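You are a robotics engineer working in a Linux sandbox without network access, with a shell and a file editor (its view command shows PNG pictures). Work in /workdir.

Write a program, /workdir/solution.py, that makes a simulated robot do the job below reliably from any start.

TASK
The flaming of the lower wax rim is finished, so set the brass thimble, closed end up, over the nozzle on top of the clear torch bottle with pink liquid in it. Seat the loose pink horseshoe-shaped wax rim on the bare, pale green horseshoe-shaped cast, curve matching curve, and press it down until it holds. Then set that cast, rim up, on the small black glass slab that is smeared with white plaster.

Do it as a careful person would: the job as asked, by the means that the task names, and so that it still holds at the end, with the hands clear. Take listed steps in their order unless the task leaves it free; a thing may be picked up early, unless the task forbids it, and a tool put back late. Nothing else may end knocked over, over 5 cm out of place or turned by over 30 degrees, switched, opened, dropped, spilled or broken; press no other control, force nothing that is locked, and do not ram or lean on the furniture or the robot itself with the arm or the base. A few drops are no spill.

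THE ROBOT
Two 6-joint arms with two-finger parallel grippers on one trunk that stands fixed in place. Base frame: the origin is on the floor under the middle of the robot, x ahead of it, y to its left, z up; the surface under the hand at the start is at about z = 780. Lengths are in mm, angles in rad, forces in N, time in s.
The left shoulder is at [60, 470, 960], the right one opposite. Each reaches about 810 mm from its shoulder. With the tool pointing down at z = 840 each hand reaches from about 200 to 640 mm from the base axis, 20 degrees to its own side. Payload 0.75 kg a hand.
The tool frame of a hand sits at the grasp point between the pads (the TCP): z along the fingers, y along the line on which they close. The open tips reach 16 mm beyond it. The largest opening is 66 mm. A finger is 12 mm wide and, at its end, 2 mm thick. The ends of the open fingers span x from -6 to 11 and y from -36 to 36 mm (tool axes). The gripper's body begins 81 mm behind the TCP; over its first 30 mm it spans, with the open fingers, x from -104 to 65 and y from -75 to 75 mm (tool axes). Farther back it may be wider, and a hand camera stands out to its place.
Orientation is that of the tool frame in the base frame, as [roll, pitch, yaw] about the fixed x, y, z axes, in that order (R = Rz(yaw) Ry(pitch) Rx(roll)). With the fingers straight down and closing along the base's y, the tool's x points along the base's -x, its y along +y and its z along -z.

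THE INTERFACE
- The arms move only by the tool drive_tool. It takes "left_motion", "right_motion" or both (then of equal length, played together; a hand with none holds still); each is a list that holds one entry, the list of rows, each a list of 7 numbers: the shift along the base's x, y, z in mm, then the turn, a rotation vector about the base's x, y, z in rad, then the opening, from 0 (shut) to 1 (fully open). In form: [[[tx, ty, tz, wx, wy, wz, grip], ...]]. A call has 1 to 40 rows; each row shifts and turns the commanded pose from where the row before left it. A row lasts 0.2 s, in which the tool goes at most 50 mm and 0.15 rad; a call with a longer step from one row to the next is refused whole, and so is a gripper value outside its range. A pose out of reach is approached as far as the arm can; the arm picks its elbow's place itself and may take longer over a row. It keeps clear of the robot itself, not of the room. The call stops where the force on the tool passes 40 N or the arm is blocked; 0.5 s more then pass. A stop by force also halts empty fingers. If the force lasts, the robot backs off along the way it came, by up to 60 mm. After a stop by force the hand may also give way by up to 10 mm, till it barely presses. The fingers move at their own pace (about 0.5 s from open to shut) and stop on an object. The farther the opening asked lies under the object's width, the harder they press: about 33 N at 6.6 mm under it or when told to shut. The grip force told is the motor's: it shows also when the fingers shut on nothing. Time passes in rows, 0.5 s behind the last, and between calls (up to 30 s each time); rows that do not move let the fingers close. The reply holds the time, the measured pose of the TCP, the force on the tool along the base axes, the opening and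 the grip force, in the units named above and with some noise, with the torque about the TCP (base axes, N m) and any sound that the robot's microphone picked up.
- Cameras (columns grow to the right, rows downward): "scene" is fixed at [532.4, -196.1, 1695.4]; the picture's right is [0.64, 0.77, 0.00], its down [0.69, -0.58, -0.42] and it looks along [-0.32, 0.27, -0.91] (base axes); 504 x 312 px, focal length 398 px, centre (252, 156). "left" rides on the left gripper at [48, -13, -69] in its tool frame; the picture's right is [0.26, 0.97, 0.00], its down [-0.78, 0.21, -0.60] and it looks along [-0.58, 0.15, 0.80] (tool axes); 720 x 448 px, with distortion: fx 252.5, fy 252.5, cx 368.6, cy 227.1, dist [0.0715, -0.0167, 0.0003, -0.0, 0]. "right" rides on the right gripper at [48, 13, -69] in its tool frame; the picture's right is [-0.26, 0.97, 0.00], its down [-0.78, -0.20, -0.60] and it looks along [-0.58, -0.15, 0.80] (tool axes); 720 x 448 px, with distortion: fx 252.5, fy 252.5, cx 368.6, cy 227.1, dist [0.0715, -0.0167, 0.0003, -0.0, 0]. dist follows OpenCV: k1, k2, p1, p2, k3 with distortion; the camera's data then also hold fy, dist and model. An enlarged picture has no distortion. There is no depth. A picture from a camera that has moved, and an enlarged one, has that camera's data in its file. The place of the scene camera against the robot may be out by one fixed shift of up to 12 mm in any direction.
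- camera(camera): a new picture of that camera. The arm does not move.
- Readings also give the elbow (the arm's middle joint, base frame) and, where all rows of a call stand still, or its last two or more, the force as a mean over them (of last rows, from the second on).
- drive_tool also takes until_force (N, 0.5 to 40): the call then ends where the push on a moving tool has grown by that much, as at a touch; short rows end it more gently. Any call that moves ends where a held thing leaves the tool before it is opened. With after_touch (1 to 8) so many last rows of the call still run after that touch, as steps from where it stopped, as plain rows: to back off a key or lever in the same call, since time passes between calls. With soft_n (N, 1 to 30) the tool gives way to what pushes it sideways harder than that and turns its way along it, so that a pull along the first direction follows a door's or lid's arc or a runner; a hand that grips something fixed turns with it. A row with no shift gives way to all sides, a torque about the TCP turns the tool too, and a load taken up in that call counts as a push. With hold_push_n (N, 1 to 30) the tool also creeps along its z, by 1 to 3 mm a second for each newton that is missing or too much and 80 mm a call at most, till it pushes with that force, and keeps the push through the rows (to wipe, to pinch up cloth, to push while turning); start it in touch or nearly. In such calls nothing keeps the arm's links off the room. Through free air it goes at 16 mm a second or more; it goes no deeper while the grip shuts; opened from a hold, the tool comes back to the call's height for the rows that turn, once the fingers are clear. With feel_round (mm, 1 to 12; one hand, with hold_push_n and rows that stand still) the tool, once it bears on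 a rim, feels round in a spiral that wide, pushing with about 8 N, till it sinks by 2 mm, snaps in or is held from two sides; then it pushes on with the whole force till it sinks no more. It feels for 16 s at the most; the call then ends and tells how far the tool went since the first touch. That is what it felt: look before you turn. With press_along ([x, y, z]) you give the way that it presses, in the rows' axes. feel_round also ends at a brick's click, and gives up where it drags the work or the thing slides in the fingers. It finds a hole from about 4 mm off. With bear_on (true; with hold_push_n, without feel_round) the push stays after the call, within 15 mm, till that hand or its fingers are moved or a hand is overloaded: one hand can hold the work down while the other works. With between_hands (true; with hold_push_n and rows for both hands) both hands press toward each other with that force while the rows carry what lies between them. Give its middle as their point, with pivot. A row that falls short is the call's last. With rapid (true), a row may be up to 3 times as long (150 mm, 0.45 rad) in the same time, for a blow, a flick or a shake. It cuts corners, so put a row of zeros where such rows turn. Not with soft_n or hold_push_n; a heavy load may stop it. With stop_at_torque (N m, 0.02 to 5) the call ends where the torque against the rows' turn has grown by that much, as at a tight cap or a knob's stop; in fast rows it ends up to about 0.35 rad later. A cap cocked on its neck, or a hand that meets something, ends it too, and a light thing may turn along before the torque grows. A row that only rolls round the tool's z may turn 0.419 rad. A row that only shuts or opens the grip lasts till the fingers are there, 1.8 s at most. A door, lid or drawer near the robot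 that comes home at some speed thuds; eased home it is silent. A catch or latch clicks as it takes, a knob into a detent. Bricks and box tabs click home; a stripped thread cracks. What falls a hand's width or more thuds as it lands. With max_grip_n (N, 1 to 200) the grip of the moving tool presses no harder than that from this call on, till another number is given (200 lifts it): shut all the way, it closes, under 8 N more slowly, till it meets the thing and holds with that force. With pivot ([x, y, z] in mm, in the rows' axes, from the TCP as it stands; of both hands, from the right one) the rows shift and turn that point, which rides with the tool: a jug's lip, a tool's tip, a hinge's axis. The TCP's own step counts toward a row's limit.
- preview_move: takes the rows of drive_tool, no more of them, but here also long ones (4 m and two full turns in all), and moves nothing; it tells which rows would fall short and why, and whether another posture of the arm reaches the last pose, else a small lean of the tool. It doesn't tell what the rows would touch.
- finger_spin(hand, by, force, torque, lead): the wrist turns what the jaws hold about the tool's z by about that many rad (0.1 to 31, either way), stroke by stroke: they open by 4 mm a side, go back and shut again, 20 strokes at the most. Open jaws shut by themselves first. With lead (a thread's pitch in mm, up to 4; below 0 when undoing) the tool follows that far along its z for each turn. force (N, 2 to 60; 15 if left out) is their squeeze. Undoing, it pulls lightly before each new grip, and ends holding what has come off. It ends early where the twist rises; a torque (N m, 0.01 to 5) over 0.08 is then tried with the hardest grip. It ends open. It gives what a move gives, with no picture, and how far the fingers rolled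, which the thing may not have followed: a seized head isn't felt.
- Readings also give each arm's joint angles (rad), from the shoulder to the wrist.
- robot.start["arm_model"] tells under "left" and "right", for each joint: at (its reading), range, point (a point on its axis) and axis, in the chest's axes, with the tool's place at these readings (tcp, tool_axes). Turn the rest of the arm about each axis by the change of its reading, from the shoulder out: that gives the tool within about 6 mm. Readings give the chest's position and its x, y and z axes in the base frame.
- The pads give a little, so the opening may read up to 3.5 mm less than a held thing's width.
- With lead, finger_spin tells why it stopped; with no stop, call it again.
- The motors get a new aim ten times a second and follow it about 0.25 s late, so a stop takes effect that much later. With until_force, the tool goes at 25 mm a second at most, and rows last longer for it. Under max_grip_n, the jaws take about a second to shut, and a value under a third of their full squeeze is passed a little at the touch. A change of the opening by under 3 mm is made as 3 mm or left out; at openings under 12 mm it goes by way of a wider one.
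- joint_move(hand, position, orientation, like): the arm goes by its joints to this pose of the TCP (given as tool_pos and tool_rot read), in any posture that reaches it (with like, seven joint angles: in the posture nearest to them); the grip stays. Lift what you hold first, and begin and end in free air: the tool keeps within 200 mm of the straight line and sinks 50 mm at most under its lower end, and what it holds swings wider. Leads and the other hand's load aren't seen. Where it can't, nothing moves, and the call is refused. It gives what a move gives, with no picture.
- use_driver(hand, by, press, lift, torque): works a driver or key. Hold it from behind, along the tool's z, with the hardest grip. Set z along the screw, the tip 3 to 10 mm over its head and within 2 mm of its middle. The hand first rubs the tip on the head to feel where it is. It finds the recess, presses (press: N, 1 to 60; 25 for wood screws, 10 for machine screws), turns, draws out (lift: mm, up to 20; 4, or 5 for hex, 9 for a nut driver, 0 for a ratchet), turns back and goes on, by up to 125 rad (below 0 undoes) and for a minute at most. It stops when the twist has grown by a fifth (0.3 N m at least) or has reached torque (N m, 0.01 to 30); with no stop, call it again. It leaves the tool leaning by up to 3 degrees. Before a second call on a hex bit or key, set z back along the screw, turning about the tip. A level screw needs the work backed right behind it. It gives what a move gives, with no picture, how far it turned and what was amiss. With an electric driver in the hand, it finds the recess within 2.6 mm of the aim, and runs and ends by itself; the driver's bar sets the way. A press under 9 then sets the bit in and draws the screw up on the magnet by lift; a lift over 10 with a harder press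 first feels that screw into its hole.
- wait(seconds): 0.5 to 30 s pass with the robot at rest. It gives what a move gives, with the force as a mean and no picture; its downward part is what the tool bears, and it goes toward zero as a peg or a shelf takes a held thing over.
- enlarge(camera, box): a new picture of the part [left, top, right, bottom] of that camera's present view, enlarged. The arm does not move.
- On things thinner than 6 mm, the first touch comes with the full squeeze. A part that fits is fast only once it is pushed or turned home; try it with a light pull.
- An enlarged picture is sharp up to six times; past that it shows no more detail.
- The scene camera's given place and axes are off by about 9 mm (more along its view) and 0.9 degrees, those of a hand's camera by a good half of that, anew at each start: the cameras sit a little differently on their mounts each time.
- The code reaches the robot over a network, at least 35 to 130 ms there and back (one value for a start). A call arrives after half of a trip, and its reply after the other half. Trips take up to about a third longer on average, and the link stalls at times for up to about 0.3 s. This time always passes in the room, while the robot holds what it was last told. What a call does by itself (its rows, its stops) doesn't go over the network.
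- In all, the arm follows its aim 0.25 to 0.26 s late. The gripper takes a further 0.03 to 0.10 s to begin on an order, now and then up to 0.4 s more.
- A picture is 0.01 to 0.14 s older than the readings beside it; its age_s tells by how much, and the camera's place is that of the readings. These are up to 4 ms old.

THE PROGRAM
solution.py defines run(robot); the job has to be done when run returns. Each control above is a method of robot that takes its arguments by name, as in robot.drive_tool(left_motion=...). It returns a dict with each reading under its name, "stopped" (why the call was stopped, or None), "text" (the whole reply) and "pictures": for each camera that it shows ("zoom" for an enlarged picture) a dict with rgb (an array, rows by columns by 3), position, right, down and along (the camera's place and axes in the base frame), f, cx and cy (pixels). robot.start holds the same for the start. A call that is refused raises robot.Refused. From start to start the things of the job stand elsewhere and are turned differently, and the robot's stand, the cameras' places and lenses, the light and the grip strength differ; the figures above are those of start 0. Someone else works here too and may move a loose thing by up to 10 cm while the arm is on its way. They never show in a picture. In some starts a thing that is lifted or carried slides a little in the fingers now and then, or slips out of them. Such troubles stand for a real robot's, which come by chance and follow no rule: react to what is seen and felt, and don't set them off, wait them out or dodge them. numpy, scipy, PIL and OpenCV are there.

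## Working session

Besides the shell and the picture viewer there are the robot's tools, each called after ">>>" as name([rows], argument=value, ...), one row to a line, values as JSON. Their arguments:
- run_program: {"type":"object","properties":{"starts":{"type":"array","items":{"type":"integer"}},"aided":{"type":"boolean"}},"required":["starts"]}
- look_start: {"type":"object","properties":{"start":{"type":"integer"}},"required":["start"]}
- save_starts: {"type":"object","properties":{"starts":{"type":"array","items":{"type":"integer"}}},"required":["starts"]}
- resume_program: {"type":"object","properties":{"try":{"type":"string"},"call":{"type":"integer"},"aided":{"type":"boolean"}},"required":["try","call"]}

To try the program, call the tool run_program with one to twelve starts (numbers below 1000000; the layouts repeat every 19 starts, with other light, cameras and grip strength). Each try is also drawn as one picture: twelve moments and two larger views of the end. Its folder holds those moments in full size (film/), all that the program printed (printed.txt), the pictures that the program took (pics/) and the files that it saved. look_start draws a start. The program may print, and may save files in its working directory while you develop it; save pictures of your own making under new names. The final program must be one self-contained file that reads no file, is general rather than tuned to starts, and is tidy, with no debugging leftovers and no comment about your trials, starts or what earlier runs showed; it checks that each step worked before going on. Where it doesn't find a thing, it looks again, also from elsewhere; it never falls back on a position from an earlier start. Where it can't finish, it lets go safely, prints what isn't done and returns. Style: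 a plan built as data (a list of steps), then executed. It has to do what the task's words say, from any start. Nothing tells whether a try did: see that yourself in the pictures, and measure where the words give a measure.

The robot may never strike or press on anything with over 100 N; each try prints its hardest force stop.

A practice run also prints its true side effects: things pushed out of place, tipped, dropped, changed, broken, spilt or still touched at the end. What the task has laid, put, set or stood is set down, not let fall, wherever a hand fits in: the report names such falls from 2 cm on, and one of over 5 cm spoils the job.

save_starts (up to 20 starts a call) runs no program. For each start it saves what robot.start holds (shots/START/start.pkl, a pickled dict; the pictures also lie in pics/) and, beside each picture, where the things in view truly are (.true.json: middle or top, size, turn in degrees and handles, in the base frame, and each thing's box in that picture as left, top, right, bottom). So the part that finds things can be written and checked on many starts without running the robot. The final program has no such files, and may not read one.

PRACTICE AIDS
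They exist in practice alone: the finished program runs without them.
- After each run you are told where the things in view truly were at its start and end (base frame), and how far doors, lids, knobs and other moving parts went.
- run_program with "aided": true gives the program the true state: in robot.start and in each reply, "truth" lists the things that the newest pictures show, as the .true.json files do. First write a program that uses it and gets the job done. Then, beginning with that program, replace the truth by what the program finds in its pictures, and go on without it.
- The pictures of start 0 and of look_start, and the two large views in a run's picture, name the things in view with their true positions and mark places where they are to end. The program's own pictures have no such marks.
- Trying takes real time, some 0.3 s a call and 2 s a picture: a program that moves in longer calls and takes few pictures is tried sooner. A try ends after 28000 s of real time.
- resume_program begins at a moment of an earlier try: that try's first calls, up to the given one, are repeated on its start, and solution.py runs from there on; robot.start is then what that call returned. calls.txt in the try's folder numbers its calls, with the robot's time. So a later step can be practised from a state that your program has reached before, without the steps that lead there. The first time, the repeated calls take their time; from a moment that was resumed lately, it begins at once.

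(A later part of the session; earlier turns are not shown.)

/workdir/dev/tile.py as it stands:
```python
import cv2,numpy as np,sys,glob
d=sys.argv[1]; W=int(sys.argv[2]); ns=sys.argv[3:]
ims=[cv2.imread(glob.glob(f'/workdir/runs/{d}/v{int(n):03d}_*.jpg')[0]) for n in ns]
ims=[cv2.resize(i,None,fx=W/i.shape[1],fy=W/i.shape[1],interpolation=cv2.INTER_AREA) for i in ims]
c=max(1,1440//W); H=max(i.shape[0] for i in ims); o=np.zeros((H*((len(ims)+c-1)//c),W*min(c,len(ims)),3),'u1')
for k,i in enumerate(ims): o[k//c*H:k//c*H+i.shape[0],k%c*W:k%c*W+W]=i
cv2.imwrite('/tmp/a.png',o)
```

```bash
cd /workdir; sed -n '/FLIPPED/,$p' runs/050_start17/dev.txt | cut -c1-220 | head -150
```

```text
[66] TEXT FLIPPED
[67] follow right 3 [  0.8 -15.9 -43.4  -0.4  68.5 -17.4] [  0.9  14.7 -13.8   0.3   9.3  -5.9] [-0.2  0.7 -3.4]
[70] candidate upturned rim right 0.33 0.74 [342.6 -81.1]
[71] accept v044 upturned rim right merit 0.95 con 0.00 ag 0.95 len 361 sur 1.47 at [342.8 -81.7 790.3] yaw 178.5 tilt 0.1
[71] reject v045 upturned rim left merit 0.00 con 0.00 ag 0.00 len 0
[71] reject v046 upturned rim scene merit 0.63 con 0.57 ag 0.63 len 533
[71] route right 867.36 0 47.91 43.09
[72] follow right 10 [-145.1 -447.   689.4  224.3 -793.3   43.7] [ 1.1 -3.6 -3.5  1.5  7.6  2.4] [-0.7  0.5  2.5]
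[73] forms {'rim': 0.66, 'upturned rim': 1.0}
[73] accept v047 upturned rim right merit 1.00 con 0.00 ag 1.00 len 399 sur 0.09 at [342.6 -82.1 790.4] yaw 178.8 tilt 0.8
[73] grasp 1.15 ('right', 34.0, array([  3. ,  11.4, -55.8]))
[73] view upturned rim [0. 0. 0.] 456.42
[73] route right 882.39 0 43.84 48.66
[74] follow right 4 [ -15.5  -21.1   85.    85.8  -58.3 -287.6] [ -6.6  -1.4  -1.9  10.3   1.7 -15.2] [ 1.6 -0.3  1.3]
[75] accept v048 upturned rim right merit 1.00 con 0.00 ag 1.00 len 349 sur 0.36 at [342.6 -82.  790.2] yaw 178.8 tilt 0.8
[76] follow right 4 [  14.9   84.7   19.7   -6.8 -103.5    5.8] [-0.2 -5.4 13.8 -2.5 -6.5 -4.7] [-1.6 -2.9 -1.1]
[77] accept v049 upturned rim right merit 0.99 con 0.00 ag 0.99 len 282 sur 0.98 at [342.6 -81.9 790.1] yaw 178.8 tilt 0.8
[77] align [-3.4 -0.4 -0.4  0.1 -0.3  0.4]
[78] follow right 1 [ 4.4  3.7 -7.8 -4.6 -2.5 15.8] [ 3.1  0.3  1.9 -4.8 -2.6  7.6] [-0.8  0.2 -0.6]
[79] accept v050 upturned rim right merit 1.00 con 0.00 ag 1.00 len 296 sur 1.00 at [342.6 -82.  790. ] yaw 178.8 tilt 0.8
[79] align [ 0.2 -0.6 -0.3 -0.  -0.1 -0.1]
[80] follow right 4 [  6.1  78.8  -6.4   9.4 -76.4 -11.8] [ 2.6 -1.9  4.9 -1.2 -6.6 -0.2] [-1.   0.3 -0.1]
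[81] accept v051 upturned rim right merit 0.97 con 0.00 ag 0.97 len 221 sur 1.07 at [342.6 -81.9 790. ] yaw 178.7 tilt 0.8
[81] align [-0.5 -1.  -0.2  0.   0.1  0.2]
[82] width 13.00 10.40
[83] follow right 3 [ -0.  -51.3 -15.2 -10.6  67.9  16.3] [ 0.1  1.5 -2.7 -1.1  3.1  4.2] [ 0.1  0.2 -0.1]
[84] accept v052 upturned rim right merit 1.00 con 0.00 ag 1.00 len 125 sur 0.99 at [342.  -81.4 813.8] yaw 177.3 tilt 8.8 rel [-10.3 -16.   23.2] miss [ 1.  -0.3 -1.1 -1.8 -8.4 -1.5]
[84] route right 833.99 -0.31 19.87 53.49
[85] follow right 25 [-341.7  -20.5 -361.3 1363.1  439.1 2027.3] [  5.5   4.9 -11.6 -41.   -9.3  38.9] [-0.5  1.7 -6. ]
[86] accept v053 upturned rim right merit 1.00 con 0.00 ag 1.00 len 126 sur 1.05 at [ 384.5   -9.2 1074. ] yaw -0.5 tilt 87.7 rel [-10.2 -15.9  23.3] miss [ 1.1 -0.2 -1.1 -1.9 -8.7 -1.4]
[86] grasp 1.41 ('left', 34.0, array([  3.2, -55.7, -11.5]))
[86] view upturned rim [0. 0. 0.] 439.06
[86] route left 1057.26 0 100.00 34.83
[87] follow left 19 [ -72.9  525.9 -101.  1571.4 -731.   947.4] [  6.5   4.6  17.5 -28.6 -39.   31.5] [  1.5   1.5 -15.3]
[88] accept v054 upturned rim left merit 0.85 con 0.00 ag 0.85 len 330 sur 1.20 at [ 384.3   -9.  1073.5] yaw -0.3 tilt 87.6 rel [-10.6 -16.1  23.7] miss [ 0.7 -0.6 -1.5 -2.1 -8.3 -1.6]
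[89] follow left 4 [ 75.1  76.3 -84.9  80.  -43.5 -48.7] [-0.1  2.7  2.7  3.5 -2.9 -2.6] [ 0.7  0.1 -2.2]
[90] accept v055 upturned rim left merit 0.81 con 0.81 ag 0.81 len 265 sur 3.68 at [ 384.7   -9.3 1072.9] yaw -0.3 tilt 87.0 rel [-10.8 -16.   23.5] miss [ 0.8 -0.7 -1.3 -2.6 -8.4 -1.5]
[90] align [ 0.8 -0.   0.2 -0.1  0.8  0.4]
[91] follow left 4 [ 57.4  76.1 -77.9  40.6 -45.6 -20. ] [ 0.9 -1.8  1.9 -2.1 -3.6  5.6] [-0.2  0.2 -0.3]
[92] accept v056 upturned rim left merit 0.83 con 0.87 ag 0.83 len 229 sur 3.22 at [ 384.8   -9.3 1072.5] yaw -0.3 tilt 86.5 rel [-10.8 -16.   23.5] miss [ 0.8 -0.8 -1.2 -2.9 -8.5 -1.4]
[92] align [ 0.1 -0.4  0.4 -0.1  0.7  0.4]
[94] width 10.30 10.70
[96] follow right 6 [-111.7  -62.1   57.9  -19.8  108.5  -11.4] [ -0.8   7.5 -14.3   5.9   2.9   3.7] [2.4 1.2 2.3]
[97] follow left 3 [  0.3 -26.6 -47.8 -74.3  -4.4 109.2] [ 0.3  2.9 -0.1  7.3  4.6 -2.7] [-0.5 -0.7 -0.4]
[98] accept v057 upturned rim left merit 0.79 con 0.00 ag 0.79 len 155 sur 0.36 at [ 384.7  -10.1 1097. ] yaw -0.4 tilt 84.9 rel [-16.1 -16.7   9.9] miss [ 0.2 -0.3 -0.  -1.2 -0.3  0.5]
[98] view bench [0. 0. 0.] 1.00
[98] route right 1096.78 -0.99 20.57 100.00
[99] follow right 18 [  193.2  -846.    559.3 -1421.6   324.8 -1566.5] [-11.9 -18.5  -6.6  35.6  20.  -37.4] [-6.2  0.8  6.2]
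[99] route left 1109.25 0 100.00 32.08
[100] follow left 19 [  212.5   602.6  -572.5 -1597.9   207.2 -1149. ] [ -6.8   7.8   5.7  32.4  23.2 -35.3] [-5.   5.4 -7.9]
[101] accept v058 upturned rim left merit 0.80 con 0.71 ag 0.80 len 154 sur 1.00 at [384.  -35.  814.7] yaw -92.0 tilt 177.7 rel [-16.3 -16.7  10.1] miss [ 0.3 -0.5  0.1 -1.2 -0.3  0.5]
[102] follow left 1 [  8.3  10.4   3.  -33.3 -39.9  30.1] [ 1.7  1.9 -2.4 -1.9 10.2 -2.9] [-1.4  0.9 -0.9]
[103] accept v059 upturned rim left merit 0.83 con 0.71 ag 0.83 len 154 sur 0.97 at [388.5 -39.3 809.3] yaw 176.8 tilt 179.3 rel [-16.5 -16.7  10.2] miss [ 0.4 -0.7  0.1 -1.3 -0.3  0.4]
[103] align [-1.4  0.8 -0.5  0.  -0.6 -0.3]
[104] follow left 5 [  0.3  20.5  29.   -0.7 -61.4   2.1] [ 2.1 -6.9 10.6 -4.  -4.4  1.8] [-1.4  0.8  0.8]
[104] touch 0 [-1.3  0.8  0.8] [3.9, -6.8, 7.4]
[105] touch 3 [-0.9  0.1  0.1] [1.2, 0.1, 6.9]
[106] accept v060 upturned rim left merit 0.83 con 0.00 ag 0.83 len 153 sur 2.72 at [389.2 -40.2 790.3] yaw 151.7 tilt 179.3 rel [-16.7 -16.7  10.6] miss [ 0.4 -1.   0.5 -2.1 -0.6  0.3]
[106] rel [ 0.7  0.4  0.2 -0.6 -0.4 -0. ]
[108] follow left 6 [   0.  -121.3   50.8    0.8   76.4   -2.6] [  1.4  12.1 -11.7   1.2   5.4  -2.4] [-0.2 -1.5 -3.4]
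[109] accept v061 upturned rim left merit 0.91 con 0.00 ag 0.91 len 282 sur 0.69 at [389.5 -40.1 789. ] yaw 172.3 tilt 176.9 rel [389.7 -40.5  19.6] miss [-0.1 -0.5  1.  -2.2 -1.  -0.7]
[109] rel [389.7 -40.5  19.6 -69.5 164.7   4.7]
[109] TROUBLE the rim had tumbled
[110] follow left 2 [  0.  -21.7 -16.9  -1.5  33.6   1.6] [ 0.1 -1.6  2.2 -1.  -5.6  0.9] [ 0.3 -0.5  0.5]
[113] candidate rim left 0.30 0.70 [388.8 -37.2]
[114] accept v062 rim left merit 0.89 con 0.00 ag 0.89 len 336 sur 0.35 at [388.8 -38.4 788.7] yaw 46.4 tilt 2.0
[114] reject v063 rim right merit 0.00 con 0.00 ag 0.00 len 0
[114] accept v064 rim scene merit 0.45 con 0.00 ag 0.45 len 564 sur 2.48 at [389.2 -38.  788.7] yaw 46.7 tilt 2.7
[114] route left 870.41 0 53.39 52.67
[115] follow left 6 [  19.  -147.6  326.8   46.6 -391.   -35.7] [ 1.6 -4.1  5.6  1.1 -2.1 -5.6] [-1.5  0.4  0.5]
[116] forms {'rim': 0.86, 'upturned rim': 0.7}
[116] accept v065 rim left merit 0.86 con 0.00 ag 0.86 len 338 sur 0.20 at [389.2 -38.5 789.8] yaw 46.8 tilt 2.0
[116] grasp 0.87 ('left', 66.0, array([ 12.9, -10.4, -54.5]))
[116] view rim [0. 0. 0.] 445.72
[116] route left 869.84 0 52.89 56.67
[117] follow left 7 [  71.8  121.2 -297.1 -194.2  397.5  477.1] [-0.4 -2.7 -5.  -3.2  1.3  6.1] [ 1.3 -0.9  3.2]
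[118] accept v066 rim left merit 0.89 con 0.00 ag 0.89 len 329 sur 1.83 at [389.4 -38.5 790. ] yaw 46.7 tilt 1.1
[120] follow left 5 [-15.4  81.3  -4.9  21.6 -82.5 -19.1] [ 0.5  2.4  0.1 -2.7 -1.1  5.2] [ 0.   0.1 -1.3]
[121] accept v067 rim left merit 0.88 con 0.00 ag 0.88 len 286 sur 0.85 at [389.6 -38.6 789.8] yaw 46.7 tilt 1.3
[121] align [-0.7 -0.  -0.9  0.2  0.2  0.2]
[122] follow left 4 [ -8.2  70.4 -26.5   8.5 -47.3 -12.3] [ -1.2  -9.3  19.3   3.2 -14.3  -1.9] [-1.1  1.7 -0.1]
[123] accept v068 rim left merit 0.85 con 0.00 ag 0.85 len 267 sur 0.76 at [389.8 -38.8 789.6] yaw 46.7 tilt 1.2
[123] align [-2.1 -0.7  0.7 -0.2  0.1 -0. ]
[124] follow left 1 [  2.7   9.9 -17.2  -8.1   7.6   3.3] [ 1.3 -0.1  2.6 -4.2 -5.5  0.1] [-0.1 -0.4 -0.4]
[125] accept v069 rim left merit 0.85 con 1.04 ag 0.85 len 262 sur 0.78 at [390.  -39.  789.6] yaw 46.7 tilt 1.2
[125] align [-0.1  0.3 -0.4  0.   0.2 -0.2]
[126] width 52.70 12.50
[127] follow left 3 [ -0.5 -27.9 -24.    5.7  55.   -8.5] [-0.4 10.9 -7.9  0.6  0.5 -0.5] [ 0.5 -0.7 -3.8]
[128] accept v070 rim left merit 0.82 con 0.00 ag 0.82 len 222 sur 0.50 at [391.2 -40.4 810.1] yaw 47.1 tilt 0.7 rel [-12.3   0.4  32.1] miss [ 0.4 -1.  -0.6 -1.  -0.2  0.5]
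[128] view cast [0. 0. 0.] 481.20
[128] route left 866.86 0 19.64 21.15
[130] follow left 41 [  -99.4    28.1  -145.5   163.9   703.  -3220. ] [  2.5   3.5  -5.1 -13.3  16.3   8.4] [-0.1  2.6  0.4]
[131] accept v071 rim left merit 0.78 con 0.00 ag 0.78 len 223 sur 1.61 at [324.3  84.9 837.5] yaw -128.5 tilt 1.1 rel [-12.5   0.4  32.2] miss [ 0.4 -1.1 -0.6 -0.8 -0.3  0.5]
[131] accept v072 cast left merit 0.98 con 0.00 ag 0.98 len 373 sur 1.90 at [325.9  80.  790.2] yaw -128.4 tilt 0.2
[132] follow left 2 [ -0.7  10.5  23.6  11.1 -45.   -3.6] [ 0.6 -0.9  4.1 -2.4 -5.3  3.3] [ 0.1  0.2 -0.8]
[133] accept v073 rim left merit 0.82 con 0.00 ag 0.82 len 223 sur 1.15 at [323.5  82.3 824.4] yaw -128.2 tilt 0.5 rel [-12.1   0.4  31.7] miss [ 0.4 -0.6 -0.3 -0.5 -0.4  0.5]
[133] accept v074 cast left merit 1.00 con 0.00 ag 1.00 len 296 sur 1.14 at [325.8  80.1 790.2] yaw -128.3 tilt 0.2
[133] align [-0.4  0.1 -0.7 -0.1 -0.4  0.2]
[134] follow left 2 [ -0.5  17.3   8.3   7.5 -16.6  -5.4] [ 0.1 -2.7  6.   5.  -0.6 -0.5] [-1.6  0.5 -0. ]
[135] accept v075 rim left merit 0.82 con 0.00 ag 0.82 len 219 sur 1.25 at [321.7  82.6 813.4] yaw -128.2 tilt 0.2 rel [-12.    0.4  31.6] miss [ 0.4 -0.5 -0.3 -0.3 -0.5  0.6]
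[135] accept v076 cast left merit 0.99 con 0.00 ag 0.99 len 284 sur 0.92 at [325.7  80.1 790.2] yaw -128.3 tilt 0.2
[135] align [ 1.3 -0.6 -0.2  0.3  0.   0.1]
[136] follow left 3 [ -0.2  20.7 -17.6  -4.5 -13.6  -4.1] [ -0.7   0.6 -14.8   0.9   2.8  -2.4] [ 2.2 -2.9  3.2]
[136] touch 0 [ 2.3 -2.9  3.2] [-8.4, 12.0, 4.0]
[137] touch 3 [ 2.4 -2.7  0.4] [-11.0, 13.5, 3.3]
[138] accept v077 rim left merit 0.88 con 0.82 ag 0.88 len 225 sur 19.70 at [324.4  80.3 805.4] yaw -128.1 tilt 5.0 rel [-15.    0.5  30.4] miss [ 0.1 -2.5  2.1 -5.6  0.2  0.3]
[138] accept v078 cast left merit 1.00 con 0.00 ag 1.00 len 259 sur 0.58 at [325.6  80.1 790.2] yaw -128.3 tilt 0.2
[138] rel [ 0.9  1.1  2.3 -5.1 -0.   0.2]
[139] press 5 [342.5  65.5 818.1] [0.6, 0.1, 10.8] 53.30 14.10
[140] press 9 [342.5  65.9 813.5] [7.2, -10.1, 12.9] 52.70 12.70
[141] press 13 [342.4  65.9 812.8] [6.8, -11.4, 18.7] 52.60 11.50
[142] press 17 [342.6  66.  812.3] [13.1, -18.2, 26.4] 52.60 11.90
[143] press 21 [342.8  65.9 812.2] [11.0, -15.7, 31.4] 52.60 12.00
[144] STOP stopped in row 5 (left hand): the force on the tool passed its limit at 40 N (the readings are from after the stop); the commanded pose is now the measured one [343.2  63.9 810.3]
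[145] accept v079 rim left merit 0.91 con 0.00 ag 0.91 len 200 sur 34.41 at [325.9  79.4 805.4] yaw -128.4 tilt 7.5 rel [-17.    0.4  23.1] miss [-0.  -0.3  7.5 -3.1 -0.3 -0.6]
[145] accept v080 cast left merit 1.00 con 0.00 ag 1.00 len 248 sur 0.62 at [325.6  80.1 790.2] yaw -128.3 tilt 0.2
[145] rel [ 0.4  2.2  2.4 -7.6 -0.3 -0.1]
[146] follow left 2 [ -0.  -13.6 -14.7  -0.5  28.9   4.8] [-0.1  9.  -2.2 -0.4 -6.2  2.5] [ 0.4 -0.4 -4.3]
[147] accept v081 rim left merit 0.90 con 0.00 ag 0.90 len 200 sur 0.70 at [326.3  78.8 817.1] yaw -128.1 tilt 7.4 rel [-17.    0.5  23. ] miss [-0.  -0.3  7.6 -3.  -0.1 -0.4]
[147] reject v082 cast left merit 0.19 con 0.00 ag 0.19 len 248
[147] TROUBLE the rim does not hold on the cast
[147] view cast [0. 0. 0.] 471.66
[147] route left 823.94 0 1.08 22.16
[148] follow left 4 [  13.3 -147.7  185.6  -25.7 -154.4    8.1] [ 0.4  5.1 -3.2  1.5  8.2 -3.1] [-1.1  0.8 -1.4]
[149] accept v083 rim left merit 0.90 con 0.00 ag 0.90 len 203 sur 0.97 at [322.1  82.9 835.8] yaw -128.5 tilt 0.4 rel [-17.1   0.5  23.1] miss [-0.  -0.5  7.5 -2.8 -0.  -0.4]
[149] accept v084 cast left merit 1.00 con 0.00 ag 1.00 len 327 sur 0.96 at [325.7  80.3 790.2] yaw -128.1 tilt 0.1
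[150] follow left 2 [ -0.9  13.5  16.8  -1.3 -35.    3.5] [ 0.7  2.1  1.5 -1.7  2.1  1. ] [-0.7  1.  -1.3]
[151] accept v085 rim left merit 0.91 con 0.00 ag 0.91 len 201 sur 0.57 at [322.7  83.2 823.9] yaw -128.1 tilt 0.4 rel [-17.1   0.5  23.1] miss [-0.  -0.5  7.6 -2.8  0.1 -0.4]
[151] accept v086 cast left merit 1.00 con 0.00 ag 1.00 len 278 sur 0.78 at [325.4  80.3 790.2] yaw -128.2 tilt 0.1
[151] align [ 0.5  0.5 -1.7 -0.3  0.2  0.1]
[152] follow left 2 [ -1.7  17.3   8.    2.8 -26.2   0.2] [-0.7  2.7 -1.8 -1.6  3.7  5.3] [ 0.2  0.9 -0.8]
[153] accept v087 rim left merit 0.90 con 0.00 ag 0.90 len 198 sur 0.54 at [323.2  83.  812.6] yaw -127.9 tilt 0.3 rel [-17.1   0.5  23.1] miss [-0.  -0.4  7.5 -2.8  0.2 -0.3]
[153] accept v088 cast left merit 0.99 con 0.00 ag 0.99 len 260 sur 0.49 at [325.4  80.4 790.2] yaw -128.2 tilt 0.1
[153] align [ 0.2  0.4 -0.7 -0.2  0.2  0.4]
[154] follow left 3 [  0.1   9.2  11.    1.8 -22.6 -10.6] [ 0.3 -4.4  3.  -0.7  2.7 -2.8] [-0.5  0.8  1.5]
[154] touch 0 [-0.5  0.6  1.5] [2.8, -5.6, 7.1]
[155] touch 3 [-0.2  0.4  1. ] [6.9, -10.4, 11.4]
[156] accept v089 rim left merit 0.91 con 0.00 ag 0.91 len 199 sur 1.13 at [323.1  83.  804.2] yaw -128.4 tilt 0.0 rel [-17.    0.5  23. ] miss [-0.  -0.4  7.6 -2.8  0.2 -0.3]
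[156] accept v090 cast left merit 0.99 con 0.00 ag 0.99 len 255 sur 1.95 at [325.6  80.6 790.2] yaw -128.1 tilt 0.0
[156] rel [ 0.5 -0.4  1.2 -0.  -0.1 -0.3]
[157] press 5 [338.9  69.9 814. ] [0.5, 0.1, 10.8] 52.40 11.10
[158] press 9 [338.8  70.  813.9] [2.7, -5.0, 18.2] 52.40 12.20
[159] press 13 [338.9  70.1 813.7] [1.8, -4.6, 23.8] 52.60 11.40
[160] press 17 [338.9  70.1 813.6] [5.2, -7.2, 27.7] 52.60 11.40
[161] STOP stopped in row 4 (left hand): the force on the tool passed its limit at 40 N (the readings are from after the stop); the commanded pose is now the measured one [339.6  67.7 812.2]
[162] accept v091 rim left merit 0.91 con 0.00 ag 0.91 len 203 sur 4.14 at [323.   83.2 803.9] yaw -128.2 tilt 0.6 rel [-17.1   0.5  23. ] miss [-0.  -0.4  7.7 -3.   0.3 -0.3]
[162] accept v092 cast left merit 1.00 con 0.00 ag 1.00 len 246 sur 1.44 at [325.6  80.7 790.2] yaw -128.0 tilt 0.0
[162] rel [ 0.3 -0.2  0.6  0.6 -0.2 -0.2]
[163] follow left 2 [ -0.1 -16.5 -13.7  -0.7  34.1   7.2] [-0.1  8.1 -1.6 -0.3 -2.6  5.5] [ 0.   0.2 -3.6]
[164] accept v093 rim left merit 0.91 con 0.00 ag 0.91 len 203 sur 2.15 at [323.   83.1 816.4] yaw -127.9 tilt 0.4 rel [-17.1   0.5  22.9] miss [-0.  -0.4  7.7 -3.   0.3 -0.3]
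```

```bash
cd /workdir; sed -n '1,/FLIPPED/p' runs/050_start17/dev.txt | grep ' rim ' | cut -c1-200 | head -30; sed -n '/FLIPPED/,$p' runs/050_start17/dev.txt | cut -c1-200 | sed -n '151,330p' | grep -v 'follow\|route\|view'
```

```text
[2] candidate rim left 0.38 0.80 [337.5 -30.5]
[3] accept v007 rim left merit 1.00 con 0.00 ag 1.00 len 265 sur 0.74 at [339.5 -30.1 790.4] yaw -90.6 tilt 0.0
[3] accept v008 rim right merit 0.47 con 0.00 ag 0.47 len 535 sur 1.96 at [339.5 -30.2 790.4] yaw -90.3 tilt 0.0
[3] accept v009 rim scene merit 0.75 con 0.50 ag 0.75 len 569 sur 2.63 at [340.8 -29.9 790.5] yaw -90.3 tilt 0.1
[28] view rim [0. 0. 0.] 515.54
[30] accept v030 rim left merit 0.98 con 0.00 ag 0.98 len 370 sur 1.36 at [345.4 -29.7 790.7] yaw -90.6 tilt 0.1
[33] accept v031 rim left merit 0.99 con 0.00 ag 0.99 len 410 sur 0.73 at [345.3 -29.6 790.7] yaw -90.5 tilt 0.1
[35] accept v032 rim left merit 0.99 con 0.00 ag 0.99 len 384 sur 0.64 at [345.2 -29.6 790.7] yaw -90.4 tilt 0.1
[38] accept v033 rim left merit 1.00 con 0.00 ag 1.00 len 357 sur 0.74 at [344.9 -29.1 811.4] yaw -89.4 tilt 0.4 rel [25.5 16.8 15.9] miss [ 0.2 -0.8  0.5 -0.2  0.3  1.6]
[40] accept v034 rim left merit 1.00 con 0.00 ag 1.00 len 353 sur 5.31 at [ 386.4    8.1 1080.6] yaw 1.2 tilt 85.7 rel [24.9 16.9 17.3] miss [ 0.1  1.1 -1.   3.4 -0.3  0.3]
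[40] view rim [0. 0. 0.] 429.88
[42] accept v035 rim right merit 0.95 con 0.00 ag 0.95 len 363 sur 2.51 at [ 387.2    7.5 1082.9] yaw 1.5 tilt 85.8 rel [25.  16.8 17. ] miss [ 0.2  0.9 -0.7  3.7 -0.4  0.4]
[45] accept v036 rim right merit 0.92 con 0.00 ag 0.92 len 274 sur 0.77 at [ 387.3    7.5 1083. ] yaw 1.5 tilt 85.7 rel [25.  16.8 16.9] miss [ 0.2  0.9 -0.7  3.8 -0.4  0.4]
[47] accept v037 rim right merit 0.88 con 0.00 ag 0.88 len 207 sur 6.87 at [ 387.9   10.9 1083.6] yaw 1.3 tilt 92.7 rel [25.1 16.  13.2] miss [ 0.4 -1.6  3.4 -7.   0.  -0.3]
[49] accept v038 rim right merit 0.86 con 0.00 ag 0.86 len 227 sur 1.23 at [ 387.9   11.3 1083.3] yaw 1.6 tilt 92.3 rel [24.6 15.9 13. ] miss [ 0.5 -1.3  3.8 -6.6 -0.3 -0.3]
[55] accept v039 rim right merit 0.85 con 0.37 ag 0.85 len 112 sur 0.65 at [ 389.4   13.  1106.1] yaw 3.7 tilt 91.1 rel [-12.3 -17.9  -2. ] miss [ 1.1 -0.4  2.2  1.5 -4.1 -2.6]
[58] accept v040 rim right merit 0.96 con 0.00 ag 0.96 len 113 sur 7.22 at [344.4 -78.8 827.6] yaw 14.1 tilt 172.9 rel [-11.4 -18.8  -4.2] miss [ 0.6  0.5 -2.4  6.2 -0.5  1.7]
[60] accept v041 rim right merit 0.97 con 0.00 ag 0.97 len 114 sur 0.36 at [343.5 -80.9 809.2] yaw -82.3 tilt 179.2 rel [-11.3 -18.8  -4.4] miss [ 0.5  0.6 -2.6  5.9 -1.   1.8]
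[63] accept v042 rim right merit 0.98 con 0.00 ag 0.98 len 116 sur 2.10 at [343.5 -80.6 788.1] yaw 148.8 tilt 179.8 rel [-11.1 -18.8  -4.7] miss [ 0.5  0.7 -2.9  6.4 -0.9  2. ]
[66] accept v043 rim right merit 0.95 con 0.00 ag 0.95 len 300 sur 0.34 at [343.3 -81.2 788.2] yaw -146.1 tilt 180.0 rel [343.4 -81.1  18.6] miss [-0.2  0.5 -0.1 -0.1  0.2  1.7]
[164] reject v094 cast left merit 0.24 con 0.00 ag 0.24 len 249
[164] TROUBLE the rim does not hold on the cast
[166] accept v095 rim left merit 0.77 con 0.68 ag 0.77 len 189 sur 86.39 at [388.4 -29.3 803.7] yaw 0.5 tilt 35.6 rel [-3.5  0.9 28.4] miss [ 0.5 12.6 -7.6 32.1 -1.   1. ]
[168] accept v096 rim left merit 0.75 con 0.79 ag 0.75 len 181 sur 11.54 at [395.8 -31.  809.7] yaw 3.4 tilt 2.2 rel [-8.4  1.4 31.7] miss [ 0.4 -5.9  0.7 -3.4 -0.6  0.2]
[168] align [-7.6 -4.1  5.   3.8  0.3  1.3]
[170] accept v097 rim left merit 0.79 con 0.00 ag 0.79 len 171 sur 1.32 at [391.8 -44.  814.1] yaw 0.2 tilt 1.0 rel [-9.   1.5 32.6] miss [ 0.5 -7.   0.5 -3.3 -0.7  0.3]
[170] align [ 5.1 -1.7  0.3  0.4  0.9 -0. ]
[172] accept v098 rim left merit 0.78 con 0.00 ag 0.78 len 172 sur 0.82 at [388.6 -41.2 809.2] yaw -0.1 tilt 0.6 rel [-9.3  1.6 33. ] miss [ 0.5 -7.4  0.4 -3.3 -0.7  0.4]
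[172] align [ 0.   1.3 -1.7 -0.3  0.5  0.1]
[173] touch 0 [-0.2 -0.5  0.9] [3.3, -4.2, 5.0]
[174] touch 3 [-0.1 -0.6 -0.8] [0.1, -0.9, 7.4]
[175] accept v099 rim left merit 0.75 con 0.00 ag 0.75 len 169 sur 0.81 at [390.  -41.  789.6] yaw 0.2 tilt 0.5 rel [-9.5  1.6 33.2] miss [ 0.5 -7.7  0.4 -3.2 -0.7  0.5]
[175] rel [-0.  -1.  -0.7 -0.4  0.3  0.2]
[178] accept v100 rim left merit 0.86 con 0.78 ag 0.86 len 310 sur 5.05 at [378.2 -39.8 788.5] yaw -22.3 tilt 1.5 rel [378.2 -39.8  -1.5] miss [-11.7   1.3  -0.9   1.9  -0.  -22.5]
[178] rel [378.2 -39.8  -1.5   1.5   0.2 -22.2]
[178] TROUBLE the rim has to be taken anew
[178] grasp 1.62 ('left', 66.0, array([ -6.7, -15.2, -54.5]))
[180] accept v101 rim left merit 0.90 con 0.00 ag 0.90 len 321 sur 2.51 at [377.8 -39.3 788.1] yaw -23.1 tilt 1.8 rel [377.9 -39.4  -1.9] miss [-12.    1.7  -1.3   2.2  -0.4 -23.2]
[182] accept v102 rim left merit 0.88 con 0.00 ag 0.88 len 280 sur 1.85 at [377.6 -39.4 788.2] yaw -23.3 tilt 2.0 rel [377.7 -39.4  -1.8] miss [-12.3   1.7  -1.2   2.5  -0.5 -23.4]
[182] align [-3.4  1.6 -1.9 -0.4 -0.2  0.3]
[184] accept v103 rim left merit 0.88 con 0.00 ag 0.88 len 281 sur 1.32 at [377.5 -39.4 788. ] yaw -23.3 tilt 2.2 rel [377.6 -39.4  -2. ] miss [-12.3   1.7  -1.3   2.7  -0.6 -23.5]
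[184] align [-1.4  1.6 -2.2 -0.4 -0.   0.3]
[186] accept v104 rim left merit 0.87 con 0.00 ag 0.87 len 257 sur 0.98 at [377.4 -39.4 788.2] yaw -23.3 tilt 2.2 rel [377.6 -39.4  -1.8] miss [-12.4   1.7  -1.2   2.7  -0.6 -23.5]
[186] align [ 0.  -1.3  3.2  0.3 -0.1  0.1]
[187] width 52.80 10.70
[189] STOP stopped in row 1 (left hand): the held thing left the tool; the commanded pose is now the measured one [382.4 -26.  828.8]
[189] TROUBLE the left hand has lost its hold
[194] candidate rim left 0.37 0.79 [386.1 -22.5]
[195] accept v105 rim left merit 0.93 con 0.00 ag 0.93 len 374 sur 0.30 at [386.7 -24.2 788.7] yaw -30.9 tilt 0.3
[195] reject v106 rim right merit 0.00 con 0.00 ag 0.00 len 0
[195] reject v107 rim scene merit 0.45 con 0.00 ag 0.45 len 538
[198] forms {'rim': 1.0, 'upturned rim': 0.82}
[198] accept v108 rim right merit 1.00 con 0.00 ag 1.00 len 362 sur 0.27 at [385.8 -23.1 790.3] yaw -30.8 tilt 0.6
[198] grasp 1.66 ('left', 66.0, array([ -7. , -11.6, -55.4]))
[201] accept v109 rim left merit 0.98 con 0.00 ag 0.98 len 341 sur 1.17 at [385.9 -22.9 790.5] yaw -30.9 tilt 0.8
[203] accept v110 rim left merit 0.99 con 0.00 ag 0.99 len 399 sur 1.52 at [385.8 -23.  790.7] yaw -30.9 tilt 1.1
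[203] align [ 1.3 -0.6  3.6  0.1 -0.1 -0.2]
[205] accept v111 rim left merit 0.99 con 0.00 ag 0.99 len 347 sur 0.91 at [385.8 -23.  790.7] yaw -30.9 tilt 1.3
[205] align [ 1.1 -1.9  0.7 -0.1  0.2  0.2]
[206] width 52.80 11.70
[208] accept v112 rim left merit 0.98 con 0.00 ag 0.98 len 323 sur 0.40 at [385.9 -23.4 816.5] yaw -29.8 tilt 0.5 rel [15.6 -0.1 31.5] miss [ 0.1 -0.7 -0.2 -0.9  0.3  0.8]
[210] accept v113 rim left merit 0.94 con 0.00 ag 0.94 len 298 sur 15.28 at [363.1 126.7 831.8] yaw -129.8 tilt 5.6 rel [12.9  0.2 33.1] miss [-0.3  2.2 -2.2  3.5 -0.1 -0.7]
[210] accept v114 cast left merit 1.00 con 0.00 ag 1.00 len 250 sur 0.56 at [325.8  82.4 790.3] yaw -127.9 tilt 0.0
[212] accept v115 rim left merit 0.83 con 0.83 ag 0.83 len 272 sur 5.57 at [322.8  83.3 825.6] yaw -127.4 tilt 5.8 rel [12.4 -0.8 33. ] miss [ 0.9  0.6 -0.   5.4 -1.3  0.5]
[212] accept v116 cast left merit 0.98 con 0.00 ag 0.98 len 123 sur 0.76 at [325.8  82.2 790.3] yaw -127.9 tilt 0.0
[212] align [-2.5  0.6  2.  -1.5  5.5 -0. ]
[214] accept v117 rim left merit 0.97 con 0.00 ag 0.97 len 272 sur 0.90 at [324.   83.1 825.1] yaw -128.1 tilt 0.6 rel [12.2 -0.8 33. ] miss [ 0.9  0.7 -0.1  6.  -1.6  0.5]
[214] accept v118 cast left merit 0.99 con 0.00 ag 0.99 len 123 sur 0.80 at [325.9  82.1 790.3] yaw -127.9 tilt 0.0
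[214] align [ 0.5  0.5  0.3 -0.3  0.4 -0.4]
[216] accept v119 rim left merit 0.98 con 0.00 ag 0.98 len 271 sur 1.49 at [323.2  85.  811.2] yaw -128.1 tilt 0.2 rel [12.2 -0.8 33.1] miss [ 0.9  0.7 -0.2  6.2 -1.7  0.5]
[216] accept v120 cast left merit 1.00 con 0.00 ag 1.00 len 165 sur 0.97 at [326.   81.9 790.3] yaw -127.8 tilt 0.0
[216] align [-0.  -0.4 -2.6  0.  -0.2 -0.2]
[218] accept v121 rim left merit 0.99 con 0.00 ag 0.99 len 274 sur 1.41 at [324.9  83.2 813.1] yaw -127.7 tilt 0.2 rel [12.1 -0.7 33.2] miss [ 0.9  0.7 -0.3  6.4 -1.8  0.5]
[218] accept v122 cast left merit 1.00 con 0.00 ag 1.00 len 162 sur 0.49 at [326.   81.9 790.3] yaw -127.8 tilt 0.0
[218] align [ 1.2 -0.3  0.3  0.1  0.1  0.2]
[219] TEXT  ['heard: snap']
[219] touch 0 [ 0.8 -0.1  1.8] [6.7, -8.6, 7.5]
[220] touch 3 [ 0.8 -0.1  1.3] [9.7, -13.4, 10.1]
[221] accept v123 rim left merit 0.95 con 0.00 ag 0.95 len 273 sur 1.03 at [324.7  83.7 804.5] yaw -128.0 tilt 0.2 rel [12.1 -0.7 33.2] miss [ 0.9  0.8 -0.3  6.5 -1.9  0.5]
[221] accept v124 cast left merit 0.99 con 0.00 ag 0.99 len 204 sur 3.14 at [326.3  81.7 790.3] yaw -127.7 tilt 0.0
[221] rel [ 0.1 -0.5  1.5  0.1 -0.1 -0.3]
[223] accept v125 rim left merit 0.92 con 0.00 ag 0.92 len 274 sur 0.96 at [324.7  83.5 805.9] yaw -128.1 tilt 0.2 rel [12.1 -0.7 33.2] miss [ 0.9  0.8 -0.3  6.6 -1.9  0.5]
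[223] accept v126 cast left merit 0.99 con 0.00 ag 0.99 len 204 sur 2.52 at [326.5  81.5 790.4] yaw -127.6 tilt 0.1
[223] rel [-0.  -0.2  2.5  0.1 -0.  -0.5]
[225] accept v127 rim left merit 0.91 con 0.00 ag 0.91 len 274 sur 0.94 at [326.   81.7 822.5] yaw -128.1 tilt 0.6 rel [12.  -0.7 33.2] miss [ 0.9  0.8 -0.3  6.6 -2.   0.5]
[225] accept v128 cast left merit 0.99 con 0.00 ag 0.99 len 201 sur 0.69 at [328.4  79.3 807.5] yaw -127.3 tilt 0.6 rel [  0.3   3.2 -15.2] miss [0.1 0.1 0.3 0.1 0.  0.3]
[226] touch 0 [-0.6  1.1  0.1] [5.8, -7.3, 4.4]
[227] touch 3 [-1.   1.5 -0.9] [7.8, -11.8, 8.7]
[230] accept v129 cast left merit 0.99 con 0.00 ag 0.99 len 220 sur 0.31 at [326.   82.  790.4] yaw -126.9 tilt 0.0
[230] accept v130 rim left merit 0.92 con 0.00 ag 0.92 len 335 sur 0.24 at [323.3  84.5 804.7] yaw -127.8 tilt 0.6 rel [-0.4 -3.7 14.4] miss [-0.1 -0.5 -0.2 -0.7  0.5 -0.1]
[230] rel [-0.4 -3.7 14.4 -0.5  0.4 -0.9]
[230] grasp 0.87 ('left', 66.0, array([-14.3,  10.8, -54.1]))
[231] STOP stopped in row 10 (left hand): the force on the tool passed its limit at 40 N (the readings are from after the stop); the commanded pose is now the measured one [358.7  51.1 875. ]
[231] TROUBLE stopped in row 10 (left hand): the force on the tool passed its limit at 40 N (the readings are from after the stop); the commanded pose is now the measured one
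[231] grasp 0.87 ('left', 66.0, array([-14.3,  10.8, -54.1]))
[233] accept v131 cast with the rim left merit 0.83 con 0.00 ag 0.83 len 640 sur 1.12 at [325.9  81.8 790.5] yaw -126.8 tilt 0.0
[235] accept v132 cast with the rim left merit 0.82 con 0.00 ag 0.82 len 603 sur 0.91 at [326.1  81.9 790.5] yaw -126.9 tilt 0.1
[235] align [ 2.8  0.3  0.4 -0.3  0.2 -0.3]
[237] accept v133 cast with the rim left merit 0.83 con 0.83 ag 0.83 len 560 sur 0.97 at [326.1  81.8 790.6] yaw -127.0 tilt 0.1
[237] align [ 3.   1.2 -0.7  0.   0.1 -0.2]
[239] accept v134 cast with the rim left merit 0.82 con 0.00 ag 0.82 len 547 sur 0.76 at [326.2  81.8 790.6] yaw -127.0 tilt 0.1
[239] align [ 2.5  1.2 -3.7 -0.   0.4 -0.2]
[241] accept v135 cast with the rim left merit 0.82 con 0.00 ag 0.82 len 553 sur 0.96 at [326.1  81.8 790.6] yaw -127.0 tilt 0.2
[241] align [ 1.1  0.2 -1.2 -0.1  0.1  0.4]
[242] width 53.30 12.00
[243] STOP stopped in row 3 (left hand): the held thing left the tool; the commanded pose is now the measured one [339.2  70.5 843.7]
[243] TROUBLE stopped in row 3 (left hand): the held thing left the tool; the commanded pose is now the measured one
[248] candidate cast with the rim left 0.36 0.78 [335.1  76.9]
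[249] accept v136 cast with the rim left merit 0.85 con 0.00 ag 0.85 len 663 sur 0.53 at [335.2  75.8 788.8] yaw -127.3 tilt 4.0
[249] reject v137 cast with the rim right merit 0.00 con 0.00 ag 0.00 len 0
[249] reject v138 cast with the rim scene merit 0.39 con 0.32 ag 0.39 len 1249
[249] grasp 0.83 ('left', 66.0, array([-10.8,   9.2, -55.2]))
[251] accept v139 cast with the rim left merit 0.85 con 0.79 ag 0.85 len 643 sur 2.66 at [335.4  75.5 789.9] yaw -127.4 tilt 2.9
[253] accept v140 cast with the rim left merit 0.82 con 0.00 ag 0.82 len 600 sur 2.70 at [335.6  75.4 790.5] yaw -127.4 tilt 2.1
[253] align [ 0.3  0.3 -1.4  0.1 -0.8  0. ]
[255] accept v141 cast with the rim left merit 0.84 con 0.00 ag 0.84 len 539 sur 2.39 at [335.7  75.4 790.7] yaw -127.4 tilt 1.6
[255] align [ 1.  -0.6 -0.9  0.2 -0.6 -0.2]
[256] width 53.30 12.40
[258] accept v142 cast with the rim left merit 0.84 con 0.78 ag 0.84 len 511 sur 0.46 at [335.9  73.9 816.3] yaw -127.8 tilt 0.4 rel [-3.7  0.3 40.7] miss [ 0.1 -0.   0.4 -1.6 -0.3 -0.5]
[261] accept v143 cast with the rim left merit 0.84 con 0.00 ag 0.84 len 518 sur 1.84 at [501.4  34.1 820.1] yaw 45.4 tilt 4.2 rel [-3.6  0.2 40.9] miss [ 0.  -0.   0.2 -1.1  0.  -0.6]
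[261] accept v144 slab left merit 0.96 con 0.00 ag 0.96 len 652 sur 2.61 at [508.   71.9 782.5] yaw 105.5 tilt 0.2
[263] accept v145 cast with the rim left merit 0.84 con 0.00 ag 0.84 len 510 sur 1.55 at [522.7  52.5 822.7] yaw 45.5 tilt 0.4 rel [-3.6  0.1 41. ] miss [-0.1 -0.   0.2 -0.9  0.2 -0.7]
[263] accept v146 slab left merit 0.93 con 0.00 ag 0.93 len 512 sur 2.10 at [507.8  72.1 782.5] yaw 105.5 tilt 0.3
[263] align [ 2.   2.   5.1 -0.3  0.1  0.1]
[265] accept v147 cast with the rim left merit 0.82 con 0.00 ag 0.82 len 510 sur 1.31 at [523.8  55.4 819.7] yaw 45.4 tilt 0.4 rel [-3.6  0.1 41. ] miss [-0.1 -0.   0.1 -0.8  0.4 -0.8]
[265] accept v148 slab left merit 0.95 con 0.00 ag 0.95 len 526 sur 1.53 at [507.7  72.1 782.4] yaw 105.5 tilt 0.3
[265] align [ 0.1 -1.3  2.6 -0.1 -0.1 -0.1]
[267] accept v149 cast with the rim left merit 0.82 con 0.00 ag 0.82 len 509 sur 1.23 at [523.   54.8 818.4] yaw 45.4 tilt 0.4 rel [-3.6  0.  41. ] miss [-0.2 -0.   0.1 -0.7  0.5 -0.8]
[267] accept v150 slab left merit 0.94 con 0.00 ag 0.94 len 528 sur 1.57 at [507.7  72.2 782.4] yaw 105.5 tilt 0.3
[267] align [-0.3 -0.2  1.5 -0.  -0.1 -0.1]
[269] accept v151 cast with the rim left merit 0.84 con 0.00 ag 0.84 len 517 sur 1.81 at [522.4  53.9 807.3] yaw 45.5 tilt 0.6 rel [-3.6  0.  41.1] miss [-0.2 -0.   0.1 -0.6  0.6 -0.8]
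[269] accept v152 slab left merit 0.95 con 0.00 ag 0.95 len 548 sur 1.37 at [507.7  72.2 782.3] yaw 105.5 tilt 0.3
[269] align [-0.4  0.8  0.4  0.1 -0.3  0. ]
[270] touch 0 [-1.6 -0.8  1.9] [5.9, -4.3, 6.4]
[271] touch 3 [-0.7 -1.6  1.2] [9.3, -8.1, 9.9]
[272] accept v153 cast with the rim left merit 0.84 con 0.75 ag 0.84 len 513 sur 2.77 at [522.7  52.1 796.6] yaw 45.4 tilt 0.6 rel [-3.5 -0.  41. ] miss [-0.2  0.   0.1 -0.6  0.7 -0.8]
[272] accept v154 slab left merit 0.93 con 0.00 ag 0.93 len 535 sur 1.37 at [507.7  72.2 782.3] yaw 105.5 tilt 0.4
```

```bash
cd /workdir; python3 dev/tile.py runs/050_start17 520 75 77 79 89 91 93; echo
```

```text
Traceback (most recent call last):
  File "/workdir/dev/tile.py", line 3, in <module>
    ims=[cv2.imread(glob.glob(f'/workdir/runs/{d}/v{int(n):03d}_*.jpg')[0]) for n in ns]
                    ~~~~~~~~~~~~~~~~~~~~~~~~~~~~~~~~~~~~~~~~~~~~~~~~~~~^^^
IndexError: list index out of range
```

View /tmp/a.png

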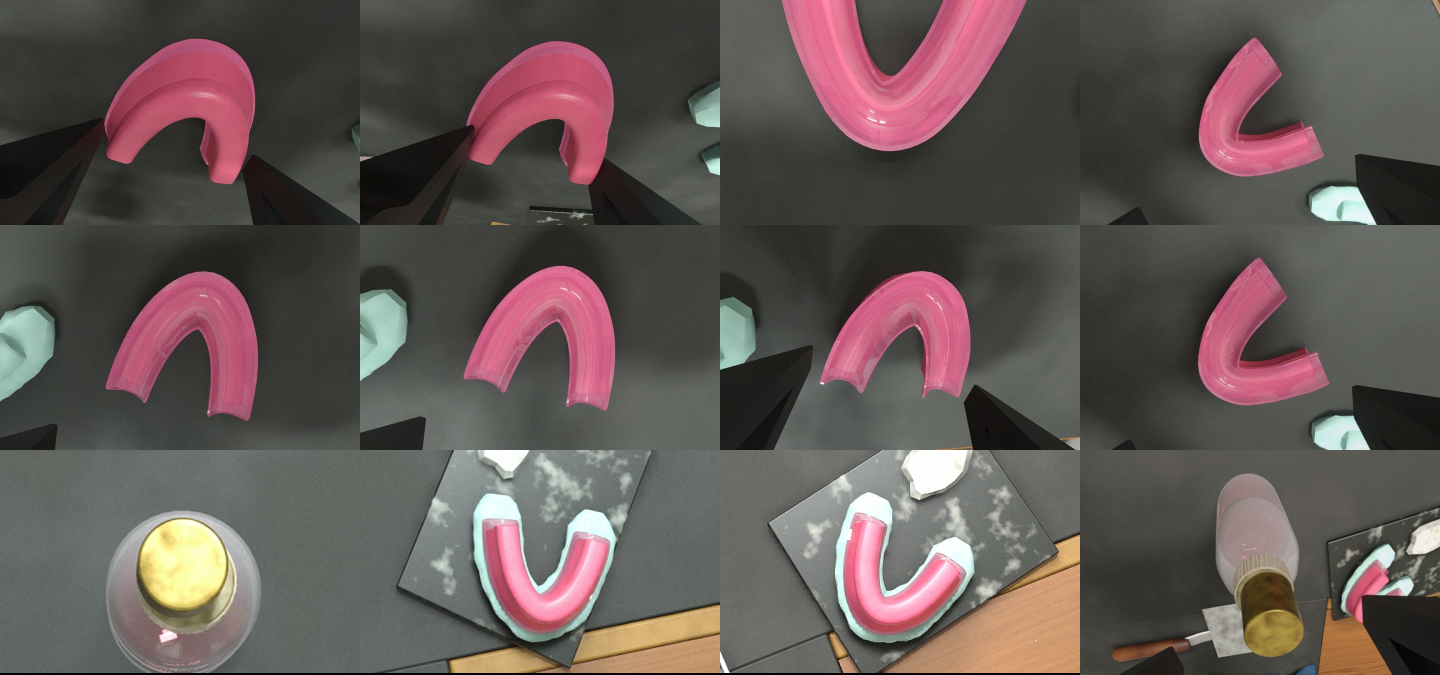

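```bash
cd /workdir; cat dev/tile.py; python3 dev/tile.py 050_start17 480 62 65 69 70 75 77 79 108 124 && echo ok
```

```text
import cv2,numpy as np,sys,glob
d=sys.argv[1]; W=int(sys.argv[2]); ns=sys.argv[3:]
ims=[cv2.imread(glob.glob(f'/workdir/runs/{d}/v{int(n):03d}_*.jpg')[0]) for n in ns]
ims=[cv2.resize(i,None,fx=W/i.shape[1],fy=W/i.shape[1],interpolation=cv2.INTER_AREA) for i in ims]
c=max(1,1440//W); H=max(i.shape[0] for i in ims); o=np.zeros((H*((len(ims)+c-1)//c),W*min(c,len(ims)),3),'u1')
for k,i in enumerate(ims): o[k//c*H:k//c*H+i.shape[0],k%c*W:k%c*W+W]=i
cv2.imwrite('/tmp/a.png',o)
ok
```

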